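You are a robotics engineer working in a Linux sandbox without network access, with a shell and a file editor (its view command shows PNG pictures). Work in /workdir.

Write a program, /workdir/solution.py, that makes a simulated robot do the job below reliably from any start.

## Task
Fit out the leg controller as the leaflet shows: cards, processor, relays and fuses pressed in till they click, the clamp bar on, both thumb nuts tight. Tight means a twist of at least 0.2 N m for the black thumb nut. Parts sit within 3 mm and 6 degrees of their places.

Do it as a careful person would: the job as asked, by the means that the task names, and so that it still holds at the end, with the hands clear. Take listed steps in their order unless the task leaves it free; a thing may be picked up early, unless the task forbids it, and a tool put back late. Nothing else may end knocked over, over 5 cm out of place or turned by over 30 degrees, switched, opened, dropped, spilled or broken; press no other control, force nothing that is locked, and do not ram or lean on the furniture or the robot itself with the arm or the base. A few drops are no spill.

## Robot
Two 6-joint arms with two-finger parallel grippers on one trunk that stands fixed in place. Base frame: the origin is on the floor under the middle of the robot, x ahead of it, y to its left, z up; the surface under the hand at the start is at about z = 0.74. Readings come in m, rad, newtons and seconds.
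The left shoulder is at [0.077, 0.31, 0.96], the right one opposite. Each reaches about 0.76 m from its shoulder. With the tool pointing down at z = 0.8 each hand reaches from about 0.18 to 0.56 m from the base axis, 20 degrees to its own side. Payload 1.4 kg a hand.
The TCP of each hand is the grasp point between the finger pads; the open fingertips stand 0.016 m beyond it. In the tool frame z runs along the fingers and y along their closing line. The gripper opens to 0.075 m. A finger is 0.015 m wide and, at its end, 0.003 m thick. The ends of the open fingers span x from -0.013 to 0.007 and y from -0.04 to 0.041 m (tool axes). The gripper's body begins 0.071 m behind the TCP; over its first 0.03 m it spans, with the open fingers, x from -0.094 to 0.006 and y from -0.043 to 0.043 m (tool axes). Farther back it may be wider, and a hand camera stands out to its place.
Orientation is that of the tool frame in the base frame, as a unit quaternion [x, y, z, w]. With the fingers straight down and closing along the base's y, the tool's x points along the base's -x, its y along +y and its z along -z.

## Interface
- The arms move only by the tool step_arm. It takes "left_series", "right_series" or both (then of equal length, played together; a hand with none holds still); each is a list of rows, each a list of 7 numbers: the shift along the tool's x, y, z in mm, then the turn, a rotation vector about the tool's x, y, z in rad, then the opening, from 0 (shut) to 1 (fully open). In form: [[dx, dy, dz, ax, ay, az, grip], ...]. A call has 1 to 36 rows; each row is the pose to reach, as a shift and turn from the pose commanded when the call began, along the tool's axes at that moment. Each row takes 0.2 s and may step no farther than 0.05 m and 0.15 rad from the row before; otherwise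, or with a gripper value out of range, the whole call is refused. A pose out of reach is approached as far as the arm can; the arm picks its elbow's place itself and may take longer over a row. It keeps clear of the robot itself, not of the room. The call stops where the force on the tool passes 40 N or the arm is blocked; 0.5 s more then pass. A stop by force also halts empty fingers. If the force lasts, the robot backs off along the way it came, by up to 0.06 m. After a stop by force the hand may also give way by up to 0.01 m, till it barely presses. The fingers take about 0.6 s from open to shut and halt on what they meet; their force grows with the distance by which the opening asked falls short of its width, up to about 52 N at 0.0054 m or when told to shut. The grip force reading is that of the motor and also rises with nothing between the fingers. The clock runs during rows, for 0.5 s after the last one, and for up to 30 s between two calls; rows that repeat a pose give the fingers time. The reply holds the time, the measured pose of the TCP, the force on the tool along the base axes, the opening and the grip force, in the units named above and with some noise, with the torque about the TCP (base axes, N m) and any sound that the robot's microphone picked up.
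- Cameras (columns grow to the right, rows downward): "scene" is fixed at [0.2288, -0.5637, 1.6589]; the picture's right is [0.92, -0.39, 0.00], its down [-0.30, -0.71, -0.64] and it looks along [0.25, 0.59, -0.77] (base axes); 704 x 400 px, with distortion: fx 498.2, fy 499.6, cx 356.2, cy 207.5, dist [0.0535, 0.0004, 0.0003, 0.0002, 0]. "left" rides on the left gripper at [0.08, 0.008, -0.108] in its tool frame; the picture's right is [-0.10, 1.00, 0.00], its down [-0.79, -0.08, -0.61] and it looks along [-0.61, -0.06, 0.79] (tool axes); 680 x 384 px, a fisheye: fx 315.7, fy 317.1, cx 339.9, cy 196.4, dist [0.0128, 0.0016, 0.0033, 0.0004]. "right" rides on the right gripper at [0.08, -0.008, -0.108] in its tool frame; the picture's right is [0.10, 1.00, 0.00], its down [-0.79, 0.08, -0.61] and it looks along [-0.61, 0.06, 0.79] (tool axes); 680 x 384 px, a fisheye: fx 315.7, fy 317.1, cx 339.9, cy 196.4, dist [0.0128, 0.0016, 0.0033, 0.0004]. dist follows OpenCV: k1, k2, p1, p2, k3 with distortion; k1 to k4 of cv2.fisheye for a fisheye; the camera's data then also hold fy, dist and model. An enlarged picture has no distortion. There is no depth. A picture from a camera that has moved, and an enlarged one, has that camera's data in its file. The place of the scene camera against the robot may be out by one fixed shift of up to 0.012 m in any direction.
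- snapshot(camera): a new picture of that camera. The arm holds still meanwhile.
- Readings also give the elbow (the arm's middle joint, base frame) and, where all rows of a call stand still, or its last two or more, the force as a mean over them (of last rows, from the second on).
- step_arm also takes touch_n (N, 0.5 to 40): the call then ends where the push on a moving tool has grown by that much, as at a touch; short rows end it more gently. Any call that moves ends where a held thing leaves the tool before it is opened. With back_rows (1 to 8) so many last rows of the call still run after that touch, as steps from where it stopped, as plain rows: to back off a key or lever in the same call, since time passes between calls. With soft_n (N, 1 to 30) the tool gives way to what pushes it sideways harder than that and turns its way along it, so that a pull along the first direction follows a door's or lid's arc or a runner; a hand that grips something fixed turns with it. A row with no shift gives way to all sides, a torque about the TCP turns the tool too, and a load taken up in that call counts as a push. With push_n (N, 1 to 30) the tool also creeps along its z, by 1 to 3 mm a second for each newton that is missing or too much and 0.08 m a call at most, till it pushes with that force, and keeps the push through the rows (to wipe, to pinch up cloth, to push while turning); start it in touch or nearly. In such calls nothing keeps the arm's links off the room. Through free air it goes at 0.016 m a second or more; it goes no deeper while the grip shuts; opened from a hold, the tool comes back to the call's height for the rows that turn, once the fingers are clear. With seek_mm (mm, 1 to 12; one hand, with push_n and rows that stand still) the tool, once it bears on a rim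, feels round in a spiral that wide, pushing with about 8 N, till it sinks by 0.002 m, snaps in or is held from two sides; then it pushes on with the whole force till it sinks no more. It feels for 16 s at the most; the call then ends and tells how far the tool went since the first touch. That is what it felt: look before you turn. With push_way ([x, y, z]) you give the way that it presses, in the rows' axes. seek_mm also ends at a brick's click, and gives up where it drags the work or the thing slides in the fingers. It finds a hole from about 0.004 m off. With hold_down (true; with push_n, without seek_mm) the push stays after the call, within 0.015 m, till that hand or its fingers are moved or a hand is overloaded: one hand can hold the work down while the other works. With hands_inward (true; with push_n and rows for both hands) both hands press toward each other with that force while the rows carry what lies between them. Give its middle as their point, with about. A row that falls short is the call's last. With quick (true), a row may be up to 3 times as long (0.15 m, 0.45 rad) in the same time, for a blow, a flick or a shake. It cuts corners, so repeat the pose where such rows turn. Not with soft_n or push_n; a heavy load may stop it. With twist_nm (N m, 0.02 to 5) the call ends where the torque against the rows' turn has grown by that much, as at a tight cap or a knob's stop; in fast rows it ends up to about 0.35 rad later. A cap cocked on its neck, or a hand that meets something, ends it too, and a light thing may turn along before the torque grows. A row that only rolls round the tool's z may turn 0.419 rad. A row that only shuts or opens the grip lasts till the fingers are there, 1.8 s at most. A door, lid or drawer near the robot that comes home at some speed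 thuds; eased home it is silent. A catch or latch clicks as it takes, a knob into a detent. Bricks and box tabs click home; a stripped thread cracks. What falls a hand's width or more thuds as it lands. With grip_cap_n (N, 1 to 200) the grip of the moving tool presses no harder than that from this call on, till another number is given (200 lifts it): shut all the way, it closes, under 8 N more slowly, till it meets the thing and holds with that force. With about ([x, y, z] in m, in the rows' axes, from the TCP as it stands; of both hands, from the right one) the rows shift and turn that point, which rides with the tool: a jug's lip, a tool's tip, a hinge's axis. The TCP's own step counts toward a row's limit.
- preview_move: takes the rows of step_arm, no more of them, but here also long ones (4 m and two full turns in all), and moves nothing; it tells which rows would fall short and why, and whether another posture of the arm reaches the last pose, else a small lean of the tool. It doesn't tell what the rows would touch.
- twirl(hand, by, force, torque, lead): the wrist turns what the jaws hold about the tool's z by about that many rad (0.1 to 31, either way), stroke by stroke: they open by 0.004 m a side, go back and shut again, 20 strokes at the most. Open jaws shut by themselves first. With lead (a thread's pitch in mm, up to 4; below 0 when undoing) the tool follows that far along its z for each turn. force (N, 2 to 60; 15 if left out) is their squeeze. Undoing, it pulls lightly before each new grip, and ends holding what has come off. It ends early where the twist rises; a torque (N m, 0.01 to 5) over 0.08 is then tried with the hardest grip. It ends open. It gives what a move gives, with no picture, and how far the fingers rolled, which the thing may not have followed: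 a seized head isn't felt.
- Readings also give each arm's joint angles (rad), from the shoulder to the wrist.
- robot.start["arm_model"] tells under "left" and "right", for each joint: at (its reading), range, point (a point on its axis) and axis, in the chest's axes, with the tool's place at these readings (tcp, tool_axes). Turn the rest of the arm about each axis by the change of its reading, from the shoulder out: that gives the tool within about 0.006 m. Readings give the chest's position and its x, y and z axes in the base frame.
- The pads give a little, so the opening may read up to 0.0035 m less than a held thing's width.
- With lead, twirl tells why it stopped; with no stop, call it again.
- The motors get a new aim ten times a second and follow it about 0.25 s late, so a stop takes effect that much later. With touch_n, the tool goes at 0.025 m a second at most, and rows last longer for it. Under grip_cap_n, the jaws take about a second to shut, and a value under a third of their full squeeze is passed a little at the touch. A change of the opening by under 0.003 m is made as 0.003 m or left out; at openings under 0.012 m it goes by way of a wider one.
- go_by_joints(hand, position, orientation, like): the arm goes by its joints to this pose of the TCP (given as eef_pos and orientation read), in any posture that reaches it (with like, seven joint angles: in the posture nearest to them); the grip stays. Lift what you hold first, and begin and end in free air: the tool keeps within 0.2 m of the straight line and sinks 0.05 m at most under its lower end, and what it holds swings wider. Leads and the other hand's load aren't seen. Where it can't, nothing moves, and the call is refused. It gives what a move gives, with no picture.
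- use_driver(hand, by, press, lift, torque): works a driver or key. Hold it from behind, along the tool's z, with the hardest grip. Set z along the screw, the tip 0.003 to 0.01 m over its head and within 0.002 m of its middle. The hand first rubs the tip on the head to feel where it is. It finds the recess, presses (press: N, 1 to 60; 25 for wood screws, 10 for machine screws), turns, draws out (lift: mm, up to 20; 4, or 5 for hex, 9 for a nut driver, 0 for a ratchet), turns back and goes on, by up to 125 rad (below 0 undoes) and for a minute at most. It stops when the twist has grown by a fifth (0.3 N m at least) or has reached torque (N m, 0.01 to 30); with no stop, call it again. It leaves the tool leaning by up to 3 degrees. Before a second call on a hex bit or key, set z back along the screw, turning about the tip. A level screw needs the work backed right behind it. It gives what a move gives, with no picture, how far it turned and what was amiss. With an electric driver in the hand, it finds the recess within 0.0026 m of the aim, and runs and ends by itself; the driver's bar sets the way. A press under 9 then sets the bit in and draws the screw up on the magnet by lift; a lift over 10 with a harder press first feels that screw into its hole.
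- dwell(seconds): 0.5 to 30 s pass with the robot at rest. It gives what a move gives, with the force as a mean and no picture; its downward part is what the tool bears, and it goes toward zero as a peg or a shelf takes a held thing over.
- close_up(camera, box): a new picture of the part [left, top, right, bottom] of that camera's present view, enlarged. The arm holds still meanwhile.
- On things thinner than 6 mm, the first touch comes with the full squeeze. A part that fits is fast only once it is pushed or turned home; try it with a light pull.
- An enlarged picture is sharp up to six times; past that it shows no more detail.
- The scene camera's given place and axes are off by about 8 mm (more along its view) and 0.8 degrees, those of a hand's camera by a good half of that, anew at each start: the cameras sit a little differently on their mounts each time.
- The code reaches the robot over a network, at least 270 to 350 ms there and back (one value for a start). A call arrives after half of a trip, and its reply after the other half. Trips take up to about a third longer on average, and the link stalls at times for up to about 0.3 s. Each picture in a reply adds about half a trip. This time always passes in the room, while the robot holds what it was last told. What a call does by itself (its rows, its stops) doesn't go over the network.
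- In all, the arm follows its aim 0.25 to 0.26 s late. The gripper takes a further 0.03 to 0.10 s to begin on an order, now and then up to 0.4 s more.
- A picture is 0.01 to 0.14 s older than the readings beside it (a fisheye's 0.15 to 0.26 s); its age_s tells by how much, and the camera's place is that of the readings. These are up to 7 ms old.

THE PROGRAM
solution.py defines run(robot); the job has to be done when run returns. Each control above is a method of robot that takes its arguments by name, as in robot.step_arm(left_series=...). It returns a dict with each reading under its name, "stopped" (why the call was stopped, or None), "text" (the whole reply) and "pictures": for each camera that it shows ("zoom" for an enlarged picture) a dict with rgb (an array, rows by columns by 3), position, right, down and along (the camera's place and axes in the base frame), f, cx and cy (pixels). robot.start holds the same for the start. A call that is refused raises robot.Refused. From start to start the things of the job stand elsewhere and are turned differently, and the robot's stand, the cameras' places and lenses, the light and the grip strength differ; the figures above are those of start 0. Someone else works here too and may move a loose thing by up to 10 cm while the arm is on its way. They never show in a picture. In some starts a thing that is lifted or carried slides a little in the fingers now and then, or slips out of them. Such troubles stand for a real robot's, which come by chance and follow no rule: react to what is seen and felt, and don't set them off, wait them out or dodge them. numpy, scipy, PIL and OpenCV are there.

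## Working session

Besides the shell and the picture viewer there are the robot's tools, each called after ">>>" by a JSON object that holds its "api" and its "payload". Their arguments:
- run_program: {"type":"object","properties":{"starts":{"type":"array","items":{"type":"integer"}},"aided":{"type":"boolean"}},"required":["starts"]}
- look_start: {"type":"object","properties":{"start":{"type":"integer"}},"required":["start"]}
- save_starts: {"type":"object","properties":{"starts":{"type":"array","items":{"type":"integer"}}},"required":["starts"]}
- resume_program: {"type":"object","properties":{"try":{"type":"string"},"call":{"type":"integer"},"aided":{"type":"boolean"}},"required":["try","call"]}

Start 0 reads:
clock: 0.0
left_eef_pos: [0.2706, 0.4504, 0.9646]
left_orientation: [-0.001, 1.0, 0.003, -0.003]
left_contact_force: [-0.6, 0.2, -0.6]
left_wrist_torque: [0.01, -0.01, 0.03]
left_finger_gap: 0.0751
left_grasp_force: 0.0
left_joint angles: [-0.527, 0.093, 0.0, 1.791, 1.26, 1.58, -0.525]
left_elbow: [0.0979, 0.322, 1.223]
right_eef_pos: [0.2504, -0.4718, 1.0166]
right_orientation: [0.002, 1.0, -0.008, 0.0]
right_contact_force: [-0.5, 0.0, 0.1]
right_wrist_torque: [0.0, 0.01, 0.01]
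right_finger_gap: 0.0751
right_grasp_force: 0.1
right_joint angles: [-0.627, 0.07, 0.0, 1.607, 1.454, 1.583, -0.623]
right_elbow: [0.0911, -0.322, 1.2231]
chest position: [0.0, 0.0, 0.9601]
chest axes: [[1.0, 0.0004, 0.0], [-0.0004, 1.0, 0.0], [0.0, 0.0, 1.0]]
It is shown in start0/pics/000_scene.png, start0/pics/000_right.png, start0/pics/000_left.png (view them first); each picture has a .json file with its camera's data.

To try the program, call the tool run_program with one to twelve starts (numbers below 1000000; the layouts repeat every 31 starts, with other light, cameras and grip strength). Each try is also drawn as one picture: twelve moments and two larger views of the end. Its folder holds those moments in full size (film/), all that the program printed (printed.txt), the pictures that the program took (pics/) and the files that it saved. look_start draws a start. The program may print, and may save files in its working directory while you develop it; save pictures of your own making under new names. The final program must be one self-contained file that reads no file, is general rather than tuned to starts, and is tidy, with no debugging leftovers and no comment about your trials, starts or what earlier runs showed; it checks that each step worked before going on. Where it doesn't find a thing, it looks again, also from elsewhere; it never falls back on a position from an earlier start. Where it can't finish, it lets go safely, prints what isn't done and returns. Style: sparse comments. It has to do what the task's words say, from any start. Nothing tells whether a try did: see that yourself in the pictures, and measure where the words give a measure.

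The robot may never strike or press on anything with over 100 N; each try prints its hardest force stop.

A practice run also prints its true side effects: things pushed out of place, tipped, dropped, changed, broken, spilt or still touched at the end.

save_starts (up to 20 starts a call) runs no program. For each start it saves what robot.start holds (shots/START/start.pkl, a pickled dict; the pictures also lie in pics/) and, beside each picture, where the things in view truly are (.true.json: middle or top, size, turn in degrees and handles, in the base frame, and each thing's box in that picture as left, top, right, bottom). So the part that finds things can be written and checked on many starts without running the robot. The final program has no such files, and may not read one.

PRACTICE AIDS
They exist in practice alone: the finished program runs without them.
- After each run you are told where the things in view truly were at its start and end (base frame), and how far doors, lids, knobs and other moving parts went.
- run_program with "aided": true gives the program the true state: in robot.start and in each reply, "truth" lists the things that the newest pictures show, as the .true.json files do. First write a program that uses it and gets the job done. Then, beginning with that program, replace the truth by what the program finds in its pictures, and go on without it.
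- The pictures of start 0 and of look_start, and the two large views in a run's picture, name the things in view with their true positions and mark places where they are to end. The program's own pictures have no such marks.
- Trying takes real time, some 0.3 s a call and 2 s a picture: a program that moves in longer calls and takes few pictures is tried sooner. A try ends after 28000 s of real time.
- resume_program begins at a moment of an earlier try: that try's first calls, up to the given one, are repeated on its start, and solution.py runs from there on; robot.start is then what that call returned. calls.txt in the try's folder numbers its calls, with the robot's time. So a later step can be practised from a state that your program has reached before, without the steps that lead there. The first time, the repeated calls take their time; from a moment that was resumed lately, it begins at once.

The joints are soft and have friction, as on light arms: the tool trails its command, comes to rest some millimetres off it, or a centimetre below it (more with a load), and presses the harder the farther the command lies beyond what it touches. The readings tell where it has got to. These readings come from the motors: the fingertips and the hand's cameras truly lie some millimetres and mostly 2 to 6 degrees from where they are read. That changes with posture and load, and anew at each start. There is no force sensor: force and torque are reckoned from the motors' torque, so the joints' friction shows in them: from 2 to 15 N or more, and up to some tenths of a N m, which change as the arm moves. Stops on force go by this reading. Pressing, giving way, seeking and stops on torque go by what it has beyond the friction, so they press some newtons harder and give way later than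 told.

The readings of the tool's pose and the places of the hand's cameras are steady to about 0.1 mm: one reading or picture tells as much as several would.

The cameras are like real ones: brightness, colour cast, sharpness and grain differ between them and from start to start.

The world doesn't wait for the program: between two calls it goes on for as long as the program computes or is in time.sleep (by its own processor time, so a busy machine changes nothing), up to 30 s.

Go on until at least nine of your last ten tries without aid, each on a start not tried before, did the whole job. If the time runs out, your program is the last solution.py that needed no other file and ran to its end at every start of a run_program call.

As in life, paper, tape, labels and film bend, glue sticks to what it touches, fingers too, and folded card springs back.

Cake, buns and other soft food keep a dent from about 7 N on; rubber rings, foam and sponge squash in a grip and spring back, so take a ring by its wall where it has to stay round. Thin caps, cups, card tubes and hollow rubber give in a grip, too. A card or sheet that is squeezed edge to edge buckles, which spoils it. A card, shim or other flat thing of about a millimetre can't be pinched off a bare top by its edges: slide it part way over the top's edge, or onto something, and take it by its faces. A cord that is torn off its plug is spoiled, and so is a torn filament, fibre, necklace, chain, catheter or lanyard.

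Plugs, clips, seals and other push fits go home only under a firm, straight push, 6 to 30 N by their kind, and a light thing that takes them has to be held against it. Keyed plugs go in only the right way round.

```bash
cd /workdir; ls -laR . | head -60; cat start0/pics/*.json; nproc; free -g; python3 -c "import cv2, scipy, numpy; print(cv2.__version__, scipy.__version__, numpy.__version__)"
```

```text
.:
total 16
drwxr-xr-x  4 agent agent 4096 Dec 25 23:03 .
drwxr-xr-x 22 root  root  4096 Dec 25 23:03 ..
drwxr-xr-x  2 agent agent 4096 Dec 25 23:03 pics
drwxr-xr-x  3 agent agent 4096 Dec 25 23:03 start0

./pics:
total 8
drwxr-xr-x 2 agent agent 4096 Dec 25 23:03 .
drwxr-xr-x 4 agent agent 4096 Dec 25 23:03 ..

./start0:
total 12
drwxr-xr-x 3 agent agent 4096 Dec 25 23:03 .
drwxr-xr-x 4 agent agent 4096 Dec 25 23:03 ..
drwxr-xr-x 2 agent agent 4096 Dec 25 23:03 pics

./start0/pics:
total 1168
drwxr-xr-x 2 agent agent   4096 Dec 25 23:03 .
drwxr-xr-x 3 agent agent   4096 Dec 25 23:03 ..
-rw-r--r-- 1 agent agent    273 Jan  1  1970 000_left.json
-rw-r--r-- 1 agent agent 374324 Jan  1  1970 000_left.png
-rw-r--r-- 1 agent agent    272 Jan  1  1970 000_right.json
-rw-r--r-- 1 agent agent 403923 Jan  1  1970 000_right.png
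-rw-r--r-- 1 agent agent    275 Jan  1  1970 000_scene.json
-rw-r--r-- 1 agent agent 390622 Jan  1  1970 000_scene.png
{"position": [0.1922, 0.458, 1.0728], "right": [0.0958, 0.9954, 0.0061], "down": [0.7906, -0.0798, 0.6071], "along": [0.6048, -0.0533, -0.7946], "f": 315.7, "cx": 339.9, "cy": 196.4, "fy": 317.1, "dist": [0.0128, 0.0016, 0.0033, 0.0004], "model": "fisheye", "age_s": 0.215}{"position": [0.1711, -0.4774, 1.1249], "right": [-0.0948, 0.9954, -0.016], "down": [0.787, 0.0848, 0.611], "along": [0.6096, 0.0454, -0.7915], "f": 315.7, "cx": 339.9, "cy": 196.4, "fy": 317.1, "dist": [0.0128, 0.0016, 0.0033, 0.0004], "model": "fisheye", "age_s": 0.215}{"position": [0.2288, -0.5637, 1.6589], "right": [0.9221, -0.3869, 0.0], "down": [-0.298, -0.7101, -0.6379], "along": [0.2468, 0.5882, -0.7701], "f": 498.2, "cx": 356.2, "cy": 207.5, "fy": 499.6, "dist": [0.0535, 0.0004, 0.0003, 0.0002, 0], "model": "radial", "age_s": 0.066}2
               total        used        free      shared  buff/cache   available
Mem:               3           0           3           0           0           3
Swap:              0           0           0
4.12.0 1.16.1 2.3.5
```

View /workdir/start0/pics/000_scene.png

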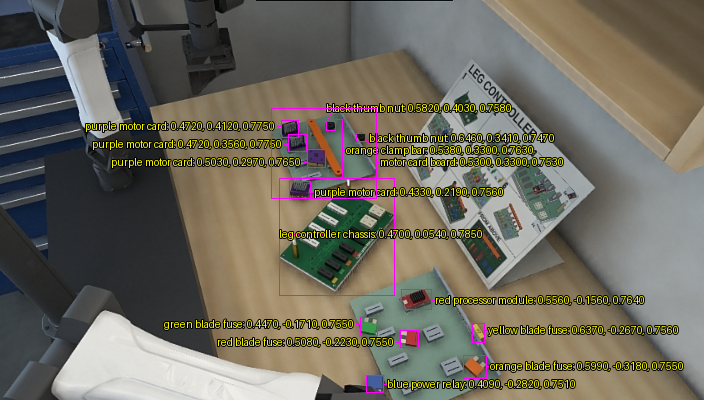

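View /workdir/start0/pics/000_right.png

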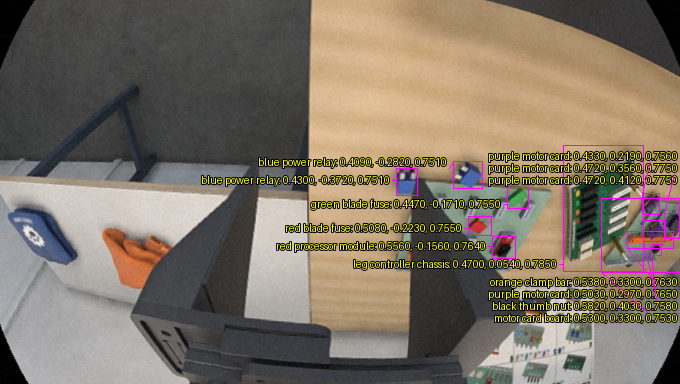

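View /workdir/start0/pics/000_left.png

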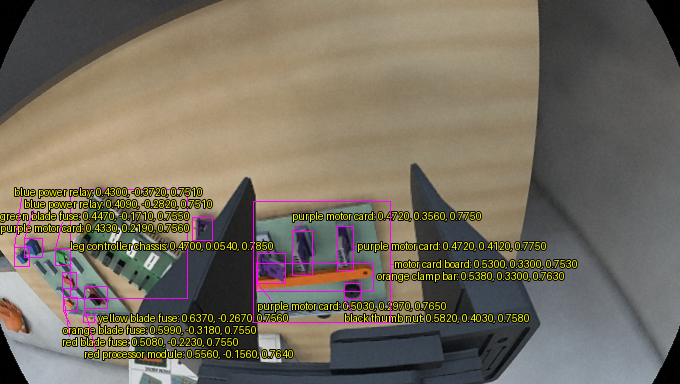

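>>> {"api": "save_starts", "payload": {"starts": [0,1,2,3,4,5,6,7,8,9,10,11,12,13,14,15]}}

```text
shots/0: start.pkl, pics/000_scene.true.json, pics/000_right.true.json, pics/000_left.true.json
shots/1: start.pkl, pics/000_scene.true.json, pics/000_right.true.json, pics/000_left.true.json
shots/2: start.pkl, pics/000_scene.true.json, pics/000_right.true.json, pics/000_left.true.json
shots/3: start.pkl, pics/000_scene.true.json, pics/000_right.true.json, pics/000_left.true.json
shots/4: start.pkl, pics/000_scene.true.json, pics/000_right.true.json, pics/000_left.true.json
shots/5: start.pkl, pics/000_scene.true.json, pics/000_right.true.json, pics/000_left.true.json
shots/6: start.pkl, pics/000_scene.true.json, pics/000_right.true.json, pics/000_left.true.json
shots/7: start.pkl, pics/000_scene.true.json, pics/000_right.true.json, pics/000_left.true.json
shots/8: start.pkl, pics/000_scene.true.json, pics/000_right.true.json, pics/000_left.true.json
shots/9: start.pkl, pics/000_scene.true.json, pics/000_right.true.json, pics/000_left.true.json
shots/10: start.pkl, pics/000_scene.true.json, pics/000_right.true.json, pics/000_left.true.json
shots/11: start.pkl, pics/000_scene.true.json, pics/000_right.true.json, pics/000_left.true.json
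shots/12: start.pkl, pics/000_scene.true.json, pics/000_right.true.json, pics/000_left.true.json
shots/13: start.pkl, pics/000_scene.true.json, pics/000_right.true.json, pics/000_left.true.json
shots/14: start.pkl, pics/000_scene.true.json, pics/000_right.true.json, pics/000_left.true.json
shots/15: start.pkl, pics/000_scene.true.json, pics/000_right.true.json, pics/000_left.true.json
```

>>> {"api": "save_starts", "payload": {"starts": [16,17,18,19,20,21,22,23,24,25,26,27,28,29,30]}}

```text
shots/16: start.pkl, pics/000_scene.true.json, pics/000_right.true.json, pics/000_left.true.json
shots/17: start.pkl, pics/000_scene.true.json, pics/000_right.true.json, pics/000_left.true.json
shots/18: start.pkl, pics/000_scene.true.json, pics/000_right.true.json, pics/000_left.true.json
shots/19: start.pkl, pics/000_scene.true.json, pics/000_right.true.json, pics/000_left.true.json
shots/20: start.pkl, pics/000_scene.true.json, pics/000_right.true.json, pics/000_left.true.json
shots/21: start.pkl, pics/000_scene.true.json, pics/000_right.true.json, pics/000_left.true.json
shots/22: start.pkl, pics/000_scene.true.json, pics/000_right.true.json, pics/000_left.true.json
shots/23: start.pkl, pics/000_scene.true.json, pics/000_right.true.json, pics/000_left.true.json
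shots/24: start.pkl, pics/000_scene.true.json, pics/000_right.true.json, pics/000_left.true.json
shots/25: start.pkl, pics/000_scene.true.json, pics/000_right.true.json, pics/000_left.true.json
shots/26: start.pkl, pics/000_scene.true.json, pics/000_right.true.json, pics/000_left.true.json
shots/27: start.pkl, pics/000_scene.true.json, pics/000_right.true.json, pics/000_left.true.json
shots/28: start.pkl, pics/000_scene.true.json, pics/000_right.true.json, pics/000_left.true.json
shots/29: start.pkl, pics/000_scene.true.json, pics/000_right.true.json, pics/000_left.true.json
shots/30: start.pkl, pics/000_scene.true.json, pics/000_right.true.json, pics/000_left.true.json
```

```bash
cd /workdir; ls -R shots/0; cat shots/0/pics/000_scene.true.json; echo; python3 -c "
import pickle
s=pickle.load(open('shots/0/start.pkl','rb'))
for k,v in s.items():
    if k=='pictures':
        for c,p in v.items(): print(c,{a:(b.shape if a=='rgb' else b) for a,b in p.items()})
    else: print(k,':',v)
"
```

```text
shots/0:
pics
start.pkl

shots/0/pics:
000_left.json
000_left.png
000_left.true.json
000_right.json
000_right.png
000_right.true.json
000_scene.json
000_scene.png
000_scene.true.json
{"time_s": 0.0, "things": [{"name": "leg controller chassis", "centre": [0.47, 0.054, 0.785], "size": [0.24, 0.15, 0.09], "yaw": 34.0, "tilt": 0, "foot_top_z": [0.74, 0.83], "box": [279, 178, 394, 295]}, {"name": "orange clamp bar", "centre": [0.538, 0.33, 0.763], "size": [0.22, 0.02, 0.008], "yaw": -90.0, "tilt": 0, "foot_top_z": [0.759, 0.767], "box": [307, 119, 342, 177]}, {"name": "purple motor card", "centre": [0.472, 0.412, 0.775], "size": [0.013, 0.044, 0.046], "yaw": -90.0, "tilt": 0, "foot_top_z": [0.752, 0.798], "box": [281, 120, 298, 137]}, {"name": "purple motor card", "centre": [0.472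, 0.356, 0.775], "size": [0.013, 0.044, 0.046], "yaw": -90.0, "tilt": 0, "foot_top_z": [0.752, 0.798], "box": [288, 134, 306, 151]}, {"name": "purple motor card", "centre": [0.503, 0.297, 0.765], "size": [0.013, 0.044, 0.046], "yaw": 102.0, "tilt": 70, "foot_top_z": [0.747, 0.784], "box": [307, 149, 325, 167]}, {"name": "purple motor card", "centre": [0.433, 0.219, 0.756], "size": [0.013, 0.044, 0.046], "yaw": 62.0, "tilt": 95, "foot_top_z": [0.748, 0.765], "box": [289, 181, 310, 198]}, {"name": "yellow blade fuse", "centre": [0.637, -0.267, 0.756], "size": [0.009, 0.029, 0.032], "yaw": 0.0, "tilt": 14, "foot_top_z": [0.739, 0.773], "box": [472, 323, 484, 342]}, {"name": "green blade fuse", "centre": [0.447, -0.171, 0.755], "size": [0.009, 0.029, 0.032], "yaw": 55.0, "tilt": 88, "foot_top_z": [0.75, 0.76], "box": [360, 317, 377, 335]}, {"name": "orange blade fuse", "centre": [0.599, -0.318, 0.755], "size": [0.009, 0.029, 0.032], "yaw": 21.0, "tilt": 88, "foot_top_z": [0.75, 0.76], "box": [463, 355, 486, 378]}, {"name": "red blade fuse", "centre": [0.508, -0.223, 0.755], "size": [0.009, 0.029, 0.032], "yaw": 148.0, "tilt": 88, "foot_top_z": [0.75, 0.76], "box": [400, 330, 418, 347]}, {"name": "blue power relay", "centre": [0.409, -0.282, 0.751], "size": [0.022, 0.028, 0.035], "yaw": 71.0, "tilt": 90, "foot_top_z": [0.74, 0.762], "box": [366, 375, 383, 392]}, {"name": "blue power relay", "centre": [0.43, -0.372, 0.751], "size": [0.022, 0.028, 0.035], "yaw": -57.0, "tilt": 90, "foot_top_z": [0.74, 0.762]}, {"name": "red processor module", "centre": [0.556, -0.156, 0.764], "size": [0.028, 0.054, 0.023], "yaw": -90.0, "tilt": 0, "foot_top_z": [0.752, 0.775], "box": [401, 289, 431, 309]}, {"name": "black thumb nut", "centre": [0.646, 0.341, 0.747], "size": [0.026, 0.026, 0.015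], "yaw": -87.0, "tilt": 0, "foot_top_z": [0.74, 0.755], "box": [356, 133, 365, 141]}, {"name": "black thumb nut", "centre": [0.582, 0.403, 0.758], "size": [0.026, 0.026, 0.015], "yaw": 71.0, "tilt": 0, "foot_top_z": [0.751, 0.766], "box": [326, 121, 335, 130]}, {"name": "motor card board", "centre": [0.53, 0.33, 0.753], "size": [0.25, 0.2, 0.027], "yaw": -90.0, "tilt": 0, "foot_top_z": [0.74, 0.767], "box": [271, 108, 376, 198]}]}
stopped : None
text : clock: 0.0
left_eef_pos: [0.2706, 0.4504, 0.9646]
left_orientation: [-0.001, 1.0, 0.003, -0.003]
left_contact_force: [-0.6, 0.2, -0.6]
left_wrist_torque: [0.01, -0.01, 0.03]
left_finger_gap: 0.0751
left_grasp_force: 0.0
left_joint angles: [-0.527, 0.093, 0.0, 1.791, 1.26, 1.58, -0.525]
left_elbow: [0.0979, 0.322, 1.223]
right_eef_pos: [0.2504, -0.4718, 1.0166]
right_orientation: [0.002, 1.0, -0.008, 0.0]
right_contact_force: [-0.5, 0.0, 0.1]
right_wrist_torque: [0.0, 0.01, 0.01]
right_finger_gap: 0.0751
right_grasp_force: 0.1
right_joint angles: [-0.627, 0.07, 0.0, 1.607, 1.454, 1.583, -0.623]
right_elbow: [0.0911, -0.322, 1.2231]
chest position: [0.0, 0.0, 0.9601]
chest axes: [[1.0, 0.0004, 0.0], [-0.0004, 1.0, 0.0], [0.0, 0.0, 1.0]]
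clock : 0.0
left_eef_pos : [0.2706, 0.4504, 0.9646]
left_orientation : [-0.001, 1.0, 0.003, -0.003]
left_contact_force : [-0.6, 0.2, -0.6]
left_wrist_torque : [0.01, -0.01, 0.03]
left_finger_gap : 0.0751
left_grasp_force : 0.0
left_joint angles : [-0.527, 0.093, 0.0, 1.791, 1.26, 1.58, -0.525]
left_elbow : [0.0979, 0.322, 1.223]
right_eef_pos : [0.2504, -0.4718, 1.0166]
right_orientation : [0.002, 1.0, -0.008, 0.0]
right_contact_force : [-0.5, 0.0, 0.1]
right_wrist_torque : [0.0, 0.01, 0.01]
right_finger_gap : 0.0751
right_grasp_force : 0.1
right_joint angles : [-0.627, 0.07, 0.0, 1.607, 1.454, 1.583, -0.623]
right_elbow : [0.0911, -0.322, 1.2231]
chest position : [0.0, 0.0, 0.9601]
chest axes : [[1.0, 0.0004, 0.0], [-0.0004, 1.0, 0.0], [0.0, 0.0, 1.0]]
scene {'position': array([ 0.2288, -0.5637,  1.6589]), 'right': array([ 0.9221, -0.3869,  0.    ]), 'down': array([-0.298 , -0.7101, -0.6379]), 'along': array([ 0.2468,  0.5882, -0.7701]), 'f': 498.2, 'cx': 356.2, 'cy': 207.5, 'fy': 499.6, 'dist': array([0.0535, 0.0004, 0.0003, 0.0002, 0.    ]), 'model': 'radial', 'age_s': 0.066, 'rgb': (400, 704, 3)}
right {'position': array([ 0.1711, -0.4774,  1.1249]), 'right': array([-0.0948,  0.9954, -0.016 ]), 'down': array([0.787 , 0.0848, 0.611 ]), 'along': array([ 0.6096,  0.0454, -0.7915]), 'f': 315.7, 'cx': 339.9, 'cy': 196.4, 'fy': 317.1, 'dist': array([0.0128, 0.0016, 0.0033, 0.0004]), 'model': 'fisheye', 'age_s': 0.215, 'rgb': (384, 680, 3)}
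left {'position': array([0.1922, 0.458 , 1.0728]), 'right': array([0.0958, 0.9954, 0.0061]), 'down': array([ 0.7906, -0.0798,  0.6071]), 'along': array([ 0.6048, -0.0533, -0.7946]), 'f': 315.7, 'cx': 339.9, 'cy': 196.4, 'fy': 317.1, 'dist': array([0.0128, 0.0016, 0.0033, 0.0004]), 'model': 'fisheye', 'age_s': 0.215, 'rgb': (384, 680, 3)}
arm_model : {'left': {'at': [-0.52744, 0.0932, 0.0, 1.79001, 1.2596, 1.58005, -0.52622], 'range': [[-2.58309, 3.01942], [-1.53589, 2.05949], [0.0, 0.0], [0.03491, 3.05433], [-1.53589, 1.53589], [0.03491, 3.10669], [-2.05949, 2.05949]], 'point': [[0.06, 0.3, -0.0409], [0.0773, 0.31, 0.0], [0.0773, 0.31, 0.0], [0.0985, 0.3224, 0.2629], [0.3159, 0.4491, 0.2446], [0.3499, 0.4689, 0.1706], [0.3156, 0.4493, 0.1353]], 'axis': [[0.0, 0.0, -1.0], [-0.5034, 0.8641, 0.0], [0.0, 0.0, 0.0], [-0.5034, 0.8641, 0.0], [-0.5034, 0.8641, 0.0], [0.8641, 0.5034, -0.0013], [0.0058, -0.0074, 1.0]], 'slides': [False, False, False, False, False, False, False], 'tcp': [0.2709, 0.4502, 0.0046], 'tool_axes': [[-1.0, -0.0014, 0.0058], [-0.0014, 1.0, 0.0074], [-0.0058, 0.0074, -1.0]]}, 'right': {'at': [-0.62657, 0.06981, 0.0, 1.60815, 1.45438, 1.58319, -0.62361], 'range': [[-2.58309, 3.01942], [-1.53589, 2.05949], [0.0, 0.0], [0.03491, 3.05433], [-1.53589, 1.53589], [0.03491, 3.10669], [-2.05949, 2.05949]], 'point': [[0.06, -0.3, -0.0409], [0.0762, -0.3117, 0.0], [0.0762, -0.3117, 0.0], [0.0911, -0.3225, 0.2634], [0.2937, -0.4691, 0.2968], [0.3262, -0.4927, 0.2232], [0.2942, -0.4701, 0.1875]], 'axis': [[0.0, 0.0, 1.0], [0.5864, 0.8101, 0.0], [0.0, 0.0, 0.0], [0.5864, 0.8101, 0.0], [0.5864, 0.8101, 0.0], [-0.81, 0.5863, -0.0093], [0.0003, -0.0155, -0.9999]], 'slides': [False, False, False, False, False, False, False], 'tcp': [0.2502, -0.472, 0.0565], 'tool_axes': [[-1.0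, 0.003, -0.0003], [0.0031, 0.9999, -0.0155], [0.0003, -0.0155, -0.9999]]}}
```

```bash
cd /workdir; mkdir -p tmp; python3 -c "
import cv2,numpy as np
for g in range(0,31,8):
    ims=[cv2.imread(f'shots/{i}/pics/000_scene.png') for i in range(g,min(g+8,31))]
    while len(ims)<8: ims.append(ims[0]*0)
    for i,im in enumerate(ims): cv2.putText(im,str(g+i),(5,20),0,0.7,(0,255,255),2)
    cv2.imwrite(f'tmp/sc{g}.png',np.vstack([np.hstack(ims[j:j+2]) for j in range(0,8,2)]))
"
python3 -c "
import json
for i in range(31):
    print('---',i)
    T={}
    for c in ['scene','left','right']:
        for t in json.load(open(f'/workdir/shots/{i}/pics/000_{c}.true.json'))['things']:
            T[(t['name'],tuple(t['centre']))]=t
    if i<4:
      for k,t in sorted(T.items()): print({a:b for a,b in t.items() if a!='box'})
    else: print(len(T), [(t['centre'],t['yaw']) for t in T.values() if 'chassis' in t['name']])
"
```

```text
--- 0
{'name': 'black thumb nut', 'centre': [0.582, 0.403, 0.758], 'size': [0.026, 0.026, 0.015], 'yaw': 71.0, 'tilt': 0, 'foot_top_z': [0.751, 0.766]}
{'name': 'black thumb nut', 'centre': [0.646, 0.341, 0.747], 'size': [0.026, 0.026, 0.015], 'yaw': -87.0, 'tilt': 0, 'foot_top_z': [0.74, 0.755]}
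{'name': 'blue power relay', 'centre': [0.409, -0.282, 0.751], 'size': [0.022, 0.028, 0.035], 'yaw': 71.0, 'tilt': 90, 'foot_top_z': [0.74, 0.762]}
{'name': 'blue power relay', 'centre': [0.43, -0.372, 0.751], 'size': [0.022, 0.028, 0.035], 'yaw': -57.0, 'tilt': 90, 'foot_top_z': [0.74, 0.762]}
{'name': 'green blade fuse', 'centre': [0.447, -0.171, 0.755], 'size': [0.009, 0.029, 0.032], 'yaw': 55.0, 'tilt': 88, 'foot_top_z': [0.75, 0.76]}
{'name': 'leg controller chassis', 'centre': [0.47, 0.054, 0.785], 'size': [0.24, 0.15, 0.09], 'yaw': 34.0, 'tilt': 0, 'foot_top_z': [0.74, 0.83]}
{'name': 'motor card board', 'centre': [0.53, 0.33, 0.753], 'size': [0.25, 0.2, 0.027], 'yaw': -90.0, 'tilt': 0, 'foot_top_z': [0.74, 0.767]}
{'name': 'orange blade fuse', 'centre': [0.599, -0.318, 0.755], 'size': [0.009, 0.029, 0.032], 'yaw': 21.0, 'tilt': 88, 'foot_top_z': [0.75, 0.76]}
{'name': 'orange clamp bar', 'centre': [0.538, 0.33, 0.763], 'size': [0.22, 0.02, 0.008], 'yaw': -90.0, 'tilt': 0, 'foot_top_z': [0.759, 0.767]}
{'name': 'purple motor card', 'centre': [0.433, 0.219, 0.756], 'size': [0.013, 0.044, 0.046], 'yaw': 62.0, 'tilt': 95, 'foot_top_z': [0.748, 0.765]}
{'name': 'purple motor card', 'centre': [0.472, 0.356, 0.775], 'size': [0.013, 0.044, 0.046], 'yaw': -90.0, 'tilt': 0, 'foot_top_z': [0.752, 0.798]}
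{'name': 'purple motor card', 'centre': [0.472, 0.412, 0.775], 'size': [0.013, 0.044, 0.046], 'yaw': -90.0, 'tilt': 0, 'foot_top_z': [0.752, 0.798]}
{'name': 'purple motor card', 'centre': [0.503, 0.297, 0.765], 'size': [0.013, 0.044, 0.046], 'yaw': 102.0, 'tilt': 70, 'foot_top_z': [0.747, 0.784]}
{'name': 'red blade fuse', 'centre': [0.508, -0.223, 0.755], 'size': [0.009, 0.029, 0.032], 'yaw': 148.0, 'tilt': 88, 'foot_top_z': [0.75, 0.76]}
{'name': 'red processor module', 'centre': [0.556, -0.156, 0.764], 'size': [0.028, 0.054, 0.023], 'yaw': -90.0, 'tilt': 0, 'foot_top_z': [0.752, 0.775]}
{'name': 'yellow blade fuse', 'centre': [0.637, -0.267, 0.756], 'size': [0.009, 0.029, 0.032], 'yaw': 0.0, 'tilt': 14, 'foot_top_z': [0.739, 0.773]}
--- 1
{'name': 'black thumb nut', 'centre': [0.505, 0.361, 0.752], 'size': [0.026, 0.026, 0.015], 'yaw': 149.0, 'tilt': 58, 'foot_top_z': [0.732, 0.771]}
{'name': 'black thumb nut', 'centre': [0.621, 0.248, 0.758], 'size': [0.026, 0.026, 0.015], 'yaw': 126.0, 'tilt': 0, 'foot_top_z': [0.751, 0.766]}
{'name': 'blue power relay', 'centre': [0.413, -0.437, 0.751], 'size': [0.022, 0.028, 0.035], 'yaw': 7.0, 'tilt': 90, 'foot_top_z': [0.74, 0.762]}
{'name': 'blue power relay', 'centre': [0.609, -0.494, 0.754], 'size': [0.022, 0.028, 0.035], 'yaw': -59.0, 'tilt': 90, 'foot_top_z': [0.74, 0.768]}
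{'name': 'fuse and relay board', 'centre': [0.53, -0.326, 0.753], 'size': [0.25, 0.2, 0.027], 'yaw': -87.0, 'tilt': 0, 'foot_top_z': [0.74, 0.767]}
{'name': 'green blade fuse', 'centre': [0.484, -0.219, 0.755], 'size': [0.009, 0.029, 0.032], 'yaw': -176.0, 'tilt': 88, 'foot_top_z': [0.75, 0.76]}
{'name': 'leg controller chassis', 'centre': [0.497, -0.07, 0.785], 'size': [0.24, 0.15, 0.09], 'yaw': 3.0, 'tilt': 0, 'foot_top_z': [0.74, 0.83]}
{'name': 'orange blade fuse', 'centre': [0.475, -0.445, 0.755], 'size': [0.009, 0.029, 0.032], 'yaw': -76.0, 'tilt': 88, 'foot_top_z': [0.75, 0.76]}
{'name': 'orange clamp bar', 'centre': [0.548, 0.226, 0.763], 'size': [0.22, 0.02, 0.008], 'yaw': -92.0, 'tilt': 0, 'foot_top_z': [0.759, 0.767]}
{'name': 'purple motor card', 'centre': [0.457, 0.11, 0.756], 'size': [0.013, 0.044, 0.046], 'yaw': 1.0, 'tilt': 95, 'foot_top_z': [0.748, 0.765]}
{'name': 'purple motor card', 'centre': [0.481, 0.198, 0.775], 'size': [0.013, 0.044, 0.046], 'yaw': -92.0, 'tilt': 0, 'foot_top_z': [0.752, 0.798]}
{'name': 'purple motor card', 'centre': [0.482, 0.254, 0.775], 'size': [0.013, 0.044, 0.046], 'yaw': -92.0, 'tilt': 0, 'foot_top_z': [0.752, 0.798]}
{'name': 'purple motor card', 'centre': [0.484, 0.31, 0.775], 'size': [0.013, 0.044, 0.046], 'yaw': -92.0, 'tilt': 0, 'foot_top_z': [0.752, 0.798]}
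{'name': 'red blade fuse', 'centre': [0.458, -0.273, 0.755], 'size': [0.009, 0.029, 0.032], 'yaw': -108.0, 'tilt': 88, 'foot_top_z': [0.75, 0.76]}
{'name': 'red processor module', 'centre': [0.537, -0.205, 0.762], 'size': [0.028, 0.054, 0.023], 'yaw': -174.0, 'tilt': 0, 'foot_top_z': [0.751, 0.774]}
{'name': 'yellow blade fuse', 'centre': [0.562, -0.362, 0.755], 'size': [0.009, 0.029, 0.032], 'yaw': 100.0, 'tilt': 88, 'foot_top_z': [0.75, 0.76]}
--- 2
{'name': 'black thumb nut', 'centre': [0.592, 0.26, 0.758], 'size': [0.026, 0.026, 0.015], 'yaw': -90.0, 'tilt': 0, 'foot_top_z': [0.751, 0.766]}
{'name': 'black thumb nut', 'centre': [0.605, 0.187, 0.758], 'size': [0.026, 0.026, 0.015], 'yaw': -73.0, 'tilt': 0, 'foot_top_z': [0.751, 0.766]}
{'name': 'blue power relay', 'centre': [0.499, -0.495, 0.754], 'size': [0.022, 0.028, 0.035], 'yaw': -47.0, 'tilt': 90, 'foot_top_z': [0.74, 0.768]}
{'name': 'blue power relay', 'centre': [0.576, -0.363, 0.762], 'size': [0.022, 0.028, 0.035], 'yaw': 116.0, 'tilt': 90, 'foot_top_z': [0.751, 0.773]}
{'name': 'fuse and relay board', 'centre': [0.53, -0.33, 0.753], 'size': [0.25, 0.2, 0.027], 'yaw': -90.0, 'tilt': 0, 'foot_top_z': [0.74, 0.767]}
{'name': 'green blade fuse', 'centre': [0.445, -0.207, 0.755], 'size': [0.009, 0.029, 0.032], 'yaw': 122.0, 'tilt': 88, 'foot_top_z': [0.75, 0.76]}
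{'name': 'leg controller chassis', 'centre': [0.51, -0.063, 0.785], 'size': [0.24, 0.15, 0.09], 'yaw': -15.0, 'tilt': 0, 'foot_top_z': [0.74, 0.83]}
{'name': 'orange blade fuse', 'centre': [0.403, -0.428, 0.744], 'size': [0.009, 0.029, 0.032], 'yaw': -164.0, 'tilt': 88, 'foot_top_z': [0.739, 0.749]}
{'name': 'orange clamp bar', 'centre': [0.542, 0.23, 0.763], 'size': [0.22, 0.02, 0.008], 'yaw': -90.0, 'tilt': 0, 'foot_top_z': [0.759, 0.767]}
{'name': 'purple motor card', 'centre': [0.476, 0.199, 0.775], 'size': [0.013, 0.044, 0.046], 'yaw': -90.0, 'tilt': 0, 'foot_top_z': [0.752, 0.798]}
{'name': 'purple motor card', 'centre': [0.476, 0.255, 0.775], 'size': [0.013, 0.044, 0.046], 'yaw': -90.0, 'tilt': 0, 'foot_top_z': [0.752, 0.798]}
{'name': 'purple motor card', 'centre': [0.476, 0.311, 0.775], 'size': [0.013, 0.044, 0.046], 'yaw': -90.0, 'tilt': 0, 'foot_top_z': [0.752, 0.798]}
{'name': 'purple motor card', 'centre': [0.49, 0.107, 0.756], 'size': [0.013, 0.044, 0.046], 'yaw': 18.0, 'tilt': 95, 'foot_top_z': [0.748, 0.765]}
{'name': 'red blade fuse', 'centre': [0.485, -0.328, 0.755], 'size': [0.009, 0.029, 0.032], 'yaw': 144.0, 'tilt': 88, 'foot_top_z': [0.75, 0.76]}
{'name': 'red processor module', 'centre': [0.502, -0.27, 0.763], 'size': [0.028, 0.054, 0.023], 'yaw': -45.0, 'tilt': 2, 'foot_top_z': [0.751, 0.776]}
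{'name': 'yellow blade fuse', 'centre': [0.541, -0.466, 0.749], 'size': [0.009, 0.029, 0.032], 'yaw': -103.0, 'tilt': 106, 'foot_top_z': [0.74, 0.758]}
--- 3
{'name': 'black thumb nut', 'centre': [0.431, 0.515, 0.753], 'size': [0.026, 0.026, 0.015], 'yaw': -176.0, 'tilt': 90, 'foot_top_z': [0.737, 0.768]}
{'name': 'black thumb nut', 'centre': [0.576, 0.483, 0.758], 'size': [0.026, 0.026, 0.015], 'yaw': 104.0, 'tilt': 0, 'foot_top_z': [0.751, 0.766]}
{'name': 'blue power relay', 'centre': [0.469, -0.235, 0.762], 'size': [0.022, 0.028, 0.035], 'yaw': -17.0, 'tilt': 90, 'foot_top_z': [0.751, 0.773]}
{'name': 'blue power relay', 'centre': [0.583, -0.209, 0.762], 'size': [0.022, 0.028, 0.035], 'yaw': 32.0, 'tilt': 90, 'foot_top_z': [0.751, 0.773]}
{'name': 'green blade fuse', 'centre': [0.523, -0.16, 0.755], 'size': [0.009, 0.029, 0.032], 'yaw': 2.0, 'tilt': 88, 'foot_top_z': [0.75, 0.76]}
{'name': 'leg controller chassis', 'centre': [0.528, 0.135, 0.785], 'size': [0.24, 0.15, 0.09], 'yaw': -172.0, 'tilt': 0, 'foot_top_z': [0.74, 0.83]}
{'name': 'motor card board', 'centre': [0.522, 0.385, 0.753], 'size': [0.25, 0.2, 0.027], 'yaw': -85.0, 'tilt': 0, 'foot_top_z': [0.74, 0.767]}
{'name': 'orange blade fuse', 'centre': [0.592, -0.256, 0.755], 'size': [0.009, 0.029, 0.032], 'yaw': 164.0, 'tilt': 88, 'foot_top_z': [0.75, 0.76]}
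{'name': 'orange clamp bar', 'centre': [0.53, 0.385, 0.763], 'size': [0.22, 0.02, 0.008], 'yaw': -85.0, 'tilt': 0, 'foot_top_z': [0.759, 0.767]}
{'name': 'purple motor card', 'centre': [0.447, 0.324, 0.762], 'size': [0.013, 0.044, 0.046], 'yaw': 95.0, 'tilt': 62, 'foot_top_z': [0.746, 0.778]}
{'name': 'purple motor card', 'centre': [0.457, 0.46, 0.775], 'size': [0.013, 0.044, 0.046], 'yaw': -85.0, 'tilt': 0, 'foot_top_z': [0.752, 0.798]}
{'name': 'purple motor card', 'centre': [0.462, 0.405, 0.775], 'size': [0.013, 0.044, 0.046], 'yaw': -85.0, 'tilt': 0, 'foot_top_z': [0.752, 0.798]}
{'name': 'purple motor card', 'centre': [0.467, 0.351, 0.776], 'size': [0.013, 0.044, 0.046], 'yaw': -85.0, 'tilt': 7, 'foot_top_z': [0.753, 0.799]}
{'name': 'red blade fuse', 'centre': [0.55, -0.065, 0.755], 'size': [0.009, 0.029, 0.032], 'yaw': 90.0, 'tilt': 90, 'foot_top_z': [0.75, 0.76]}
{'name': 'red processor module', 'centre': [0.555, -0.108, 0.764], 'size': [0.028, 0.054, 0.023], 'yaw': -90.0, 'tilt': 0, 'foot_top_z': [0.752, 0.775]}
{'name': 'yellow blade fuse', 'centre': [0.49, -0.317, 0.75], 'size': [0.009, 0.029, 0.032], 'yaw': -94.0, 'tilt': 90, 'foot_top_z': [0.74, 0.761]}
--- 4
16 [([0.566, 0.139, 0.785], -89.0)]
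--- 5
16 [([0.509, 0.132, 0.785], -91.0)]
--- 6
16 [([0.473, 0.051, 0.785], 76.0)]
--- 7
16 [([0.506, 0.054, 0.785], 171.0)]
--- 8
16 [([0.511, 0.059, 0.785], 160.0)]
--- 9
16 [([0.52, 0.05, 0.785], -90.0)]
--- 10
16 [([0.513, 0.055, 0.785], 85.0)]
--- 11
14 [([0.504, 0.055, 0.785], 159.0)]
--- 12
16 [([0.534, 0.089, 0.785], 81.0)]
--- 13
16 [([0.512, 0.044, 0.785], -99.0)]
--- 14
16 [([0.518, 0.067, 0.785], -1.0)]
--- 15
16 [([0.494, -0.058, 0.785], -152.0)]
--- 16
16 [([0.519, 0.157, 0.785], -87.0)]
--- 17
16 [([0.476, 0.055, 0.785], -92.0)]
--- 18
16 [([0.52, 0.05, 0.785], -90.0)]
--- 19
16 [([0.474, -0.055, 0.785], -85.0)]
--- 20
16 [([0.507, -0.076, 0.785], 170.0)]
--- 21
16 [([0.496, 0.038, 0.785], 32.0)]
--- 22
16 [([0.52, 0.05, 0.785], -90.0)]
--- 23
16 [([0.515, -0.06, 0.785], -97.0)]
--- 24
16 [([0.491, 0.029, 0.785], 166.0)]
--- 25
16 [([0.497, 0.001, 0.785], -9.0)]
--- 26
16 [([0.52, 0.061, 0.785], -93.0)]
--- 27
16 [([0.474, 0.111, 0.785], 159.0)]
--- 28
16 [([0.52, 0.05, 0.785], -90.0)]
--- 29
16 [([0.521, 0.049, 0.785], 79.0)]
--- 30
16 [([0.514, -0.035, 0.785], -93.0)]
```

View /workdir/tmp/sc0.png

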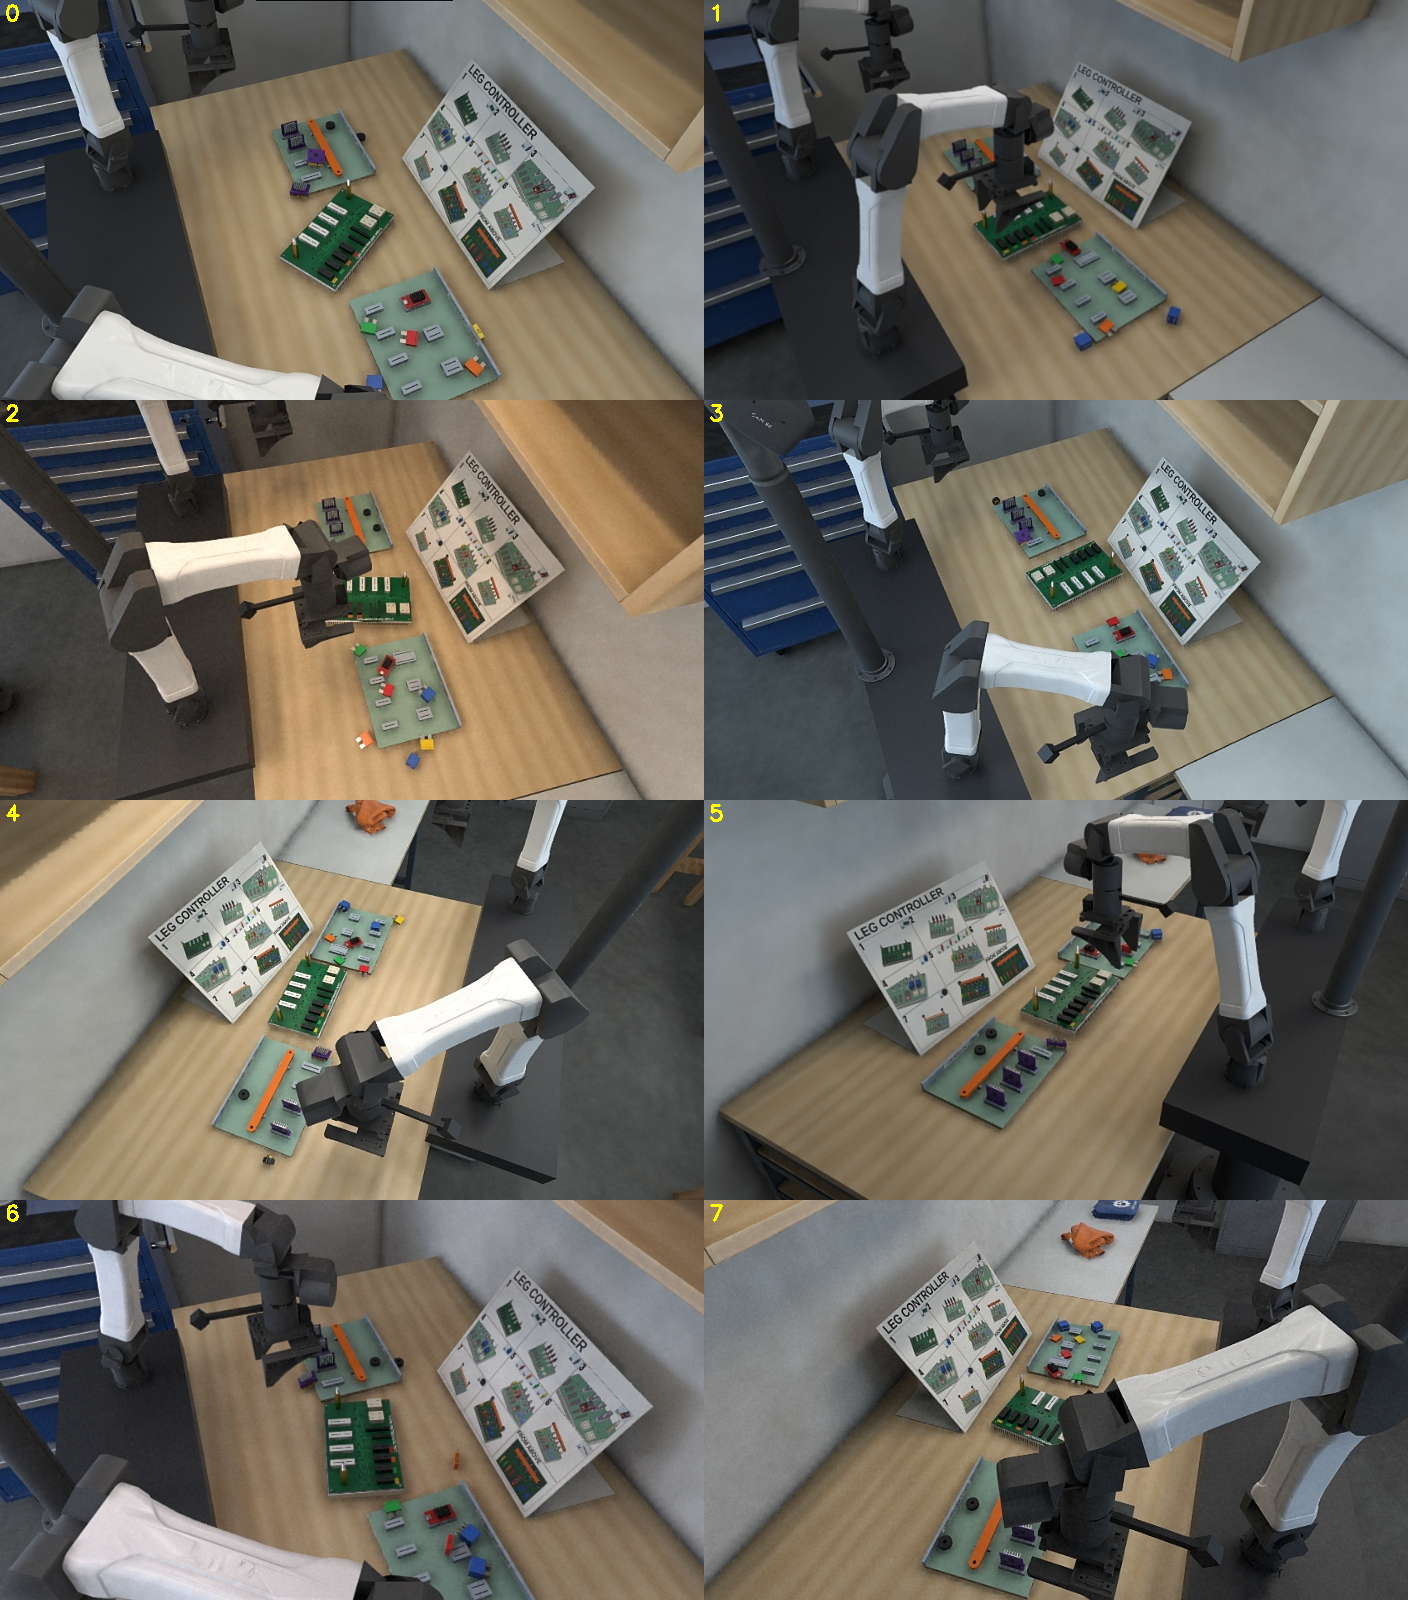

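View /workdir/tmp/sc8.png

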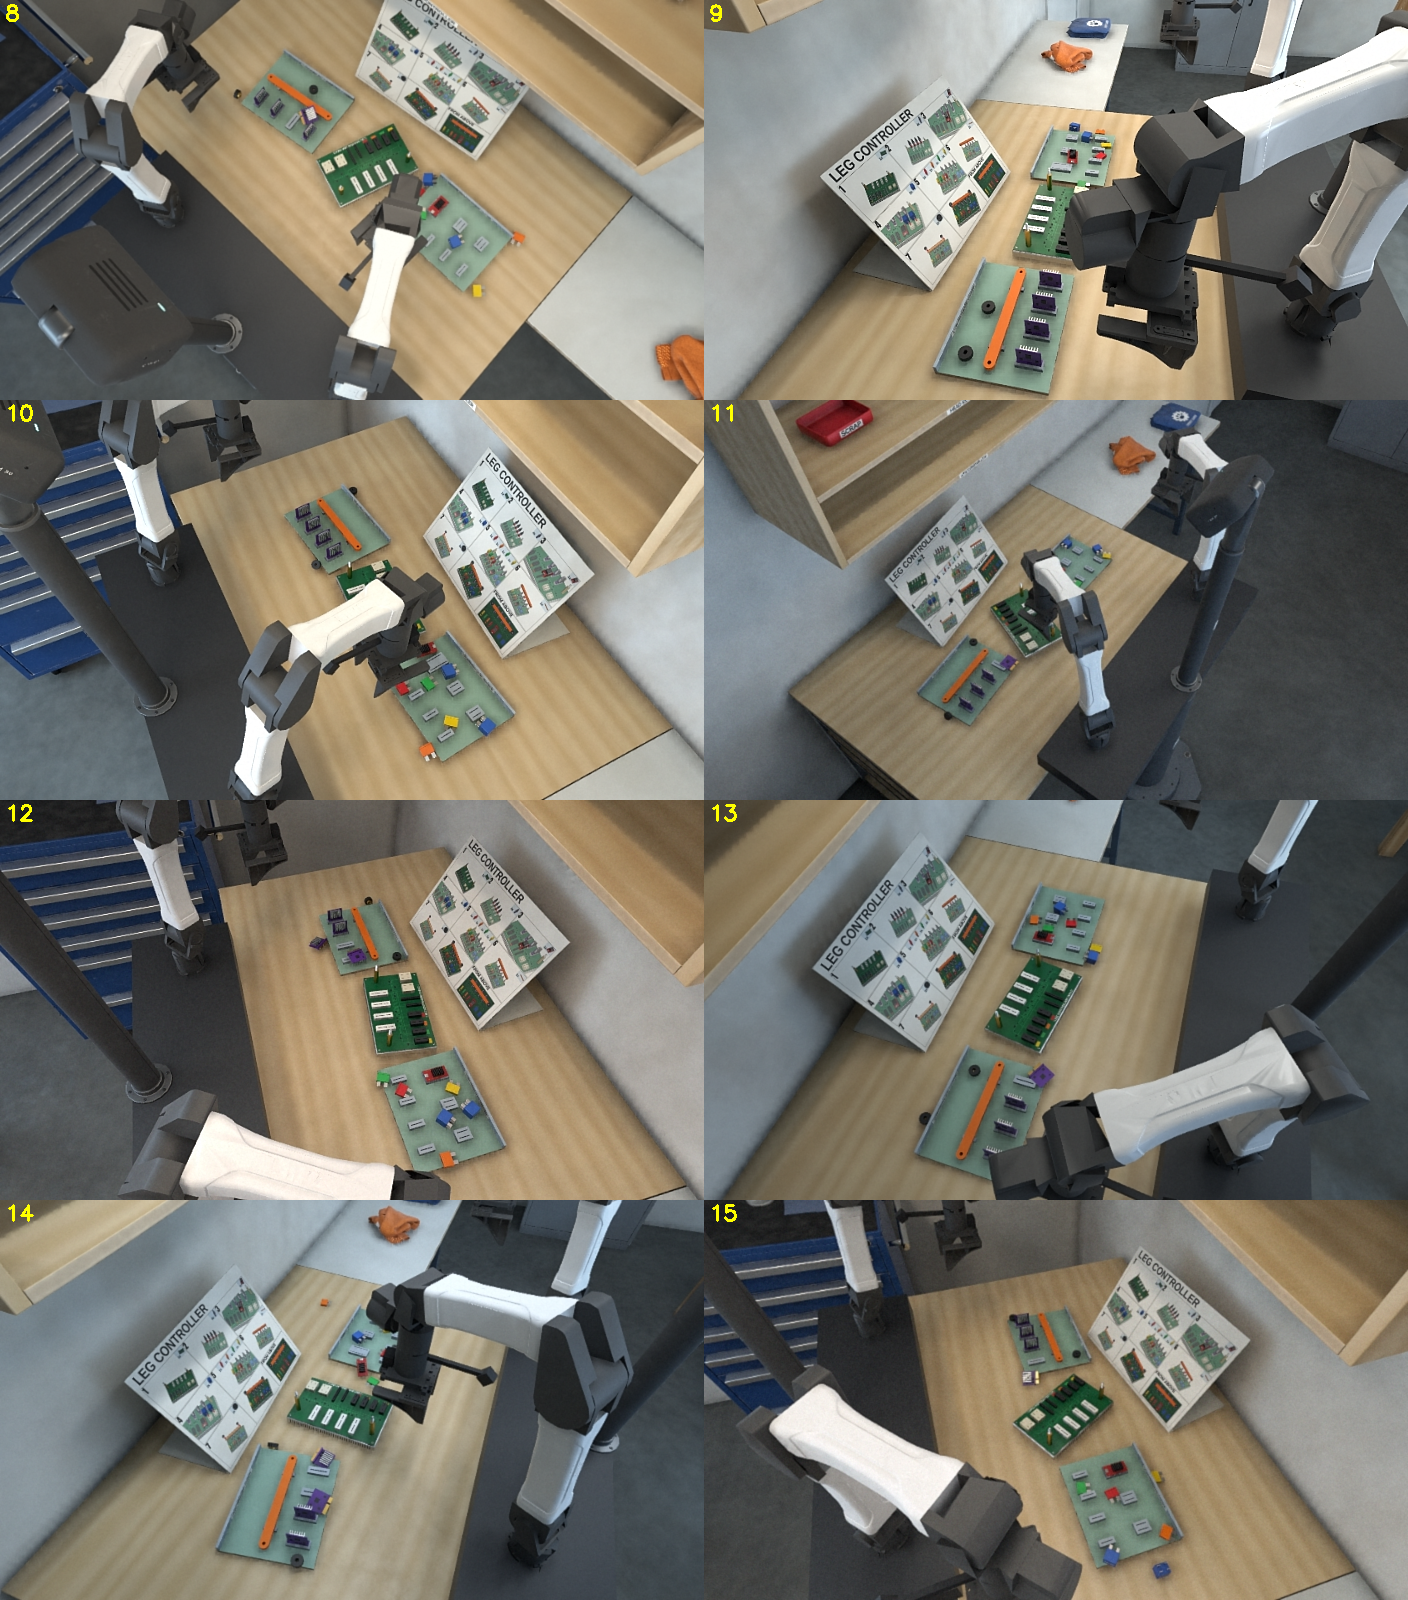

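```bash
cd /workdir; cat > solution.py <<'E'
import numpy as np
from PIL import Image
def run(robot):
    print(dir(robot))
    for i,b in enumerate([[400,55,600,295],[425,60,520,160],[470,95,590,215],[405,130,500,230],[430,175,540,290],[275,175,400,295],[265,105,385,205],[345,265,505,400]]):
        r=robot.close_up(camera='scene',box=b)
        p=r['pictures']['zoom']
        print({a:(b.shape if a=='rgb' else b) for a,b in p.items()})
    print(r['text'])
    print(r.get('truth'))
E
```

```text
(no output)
```

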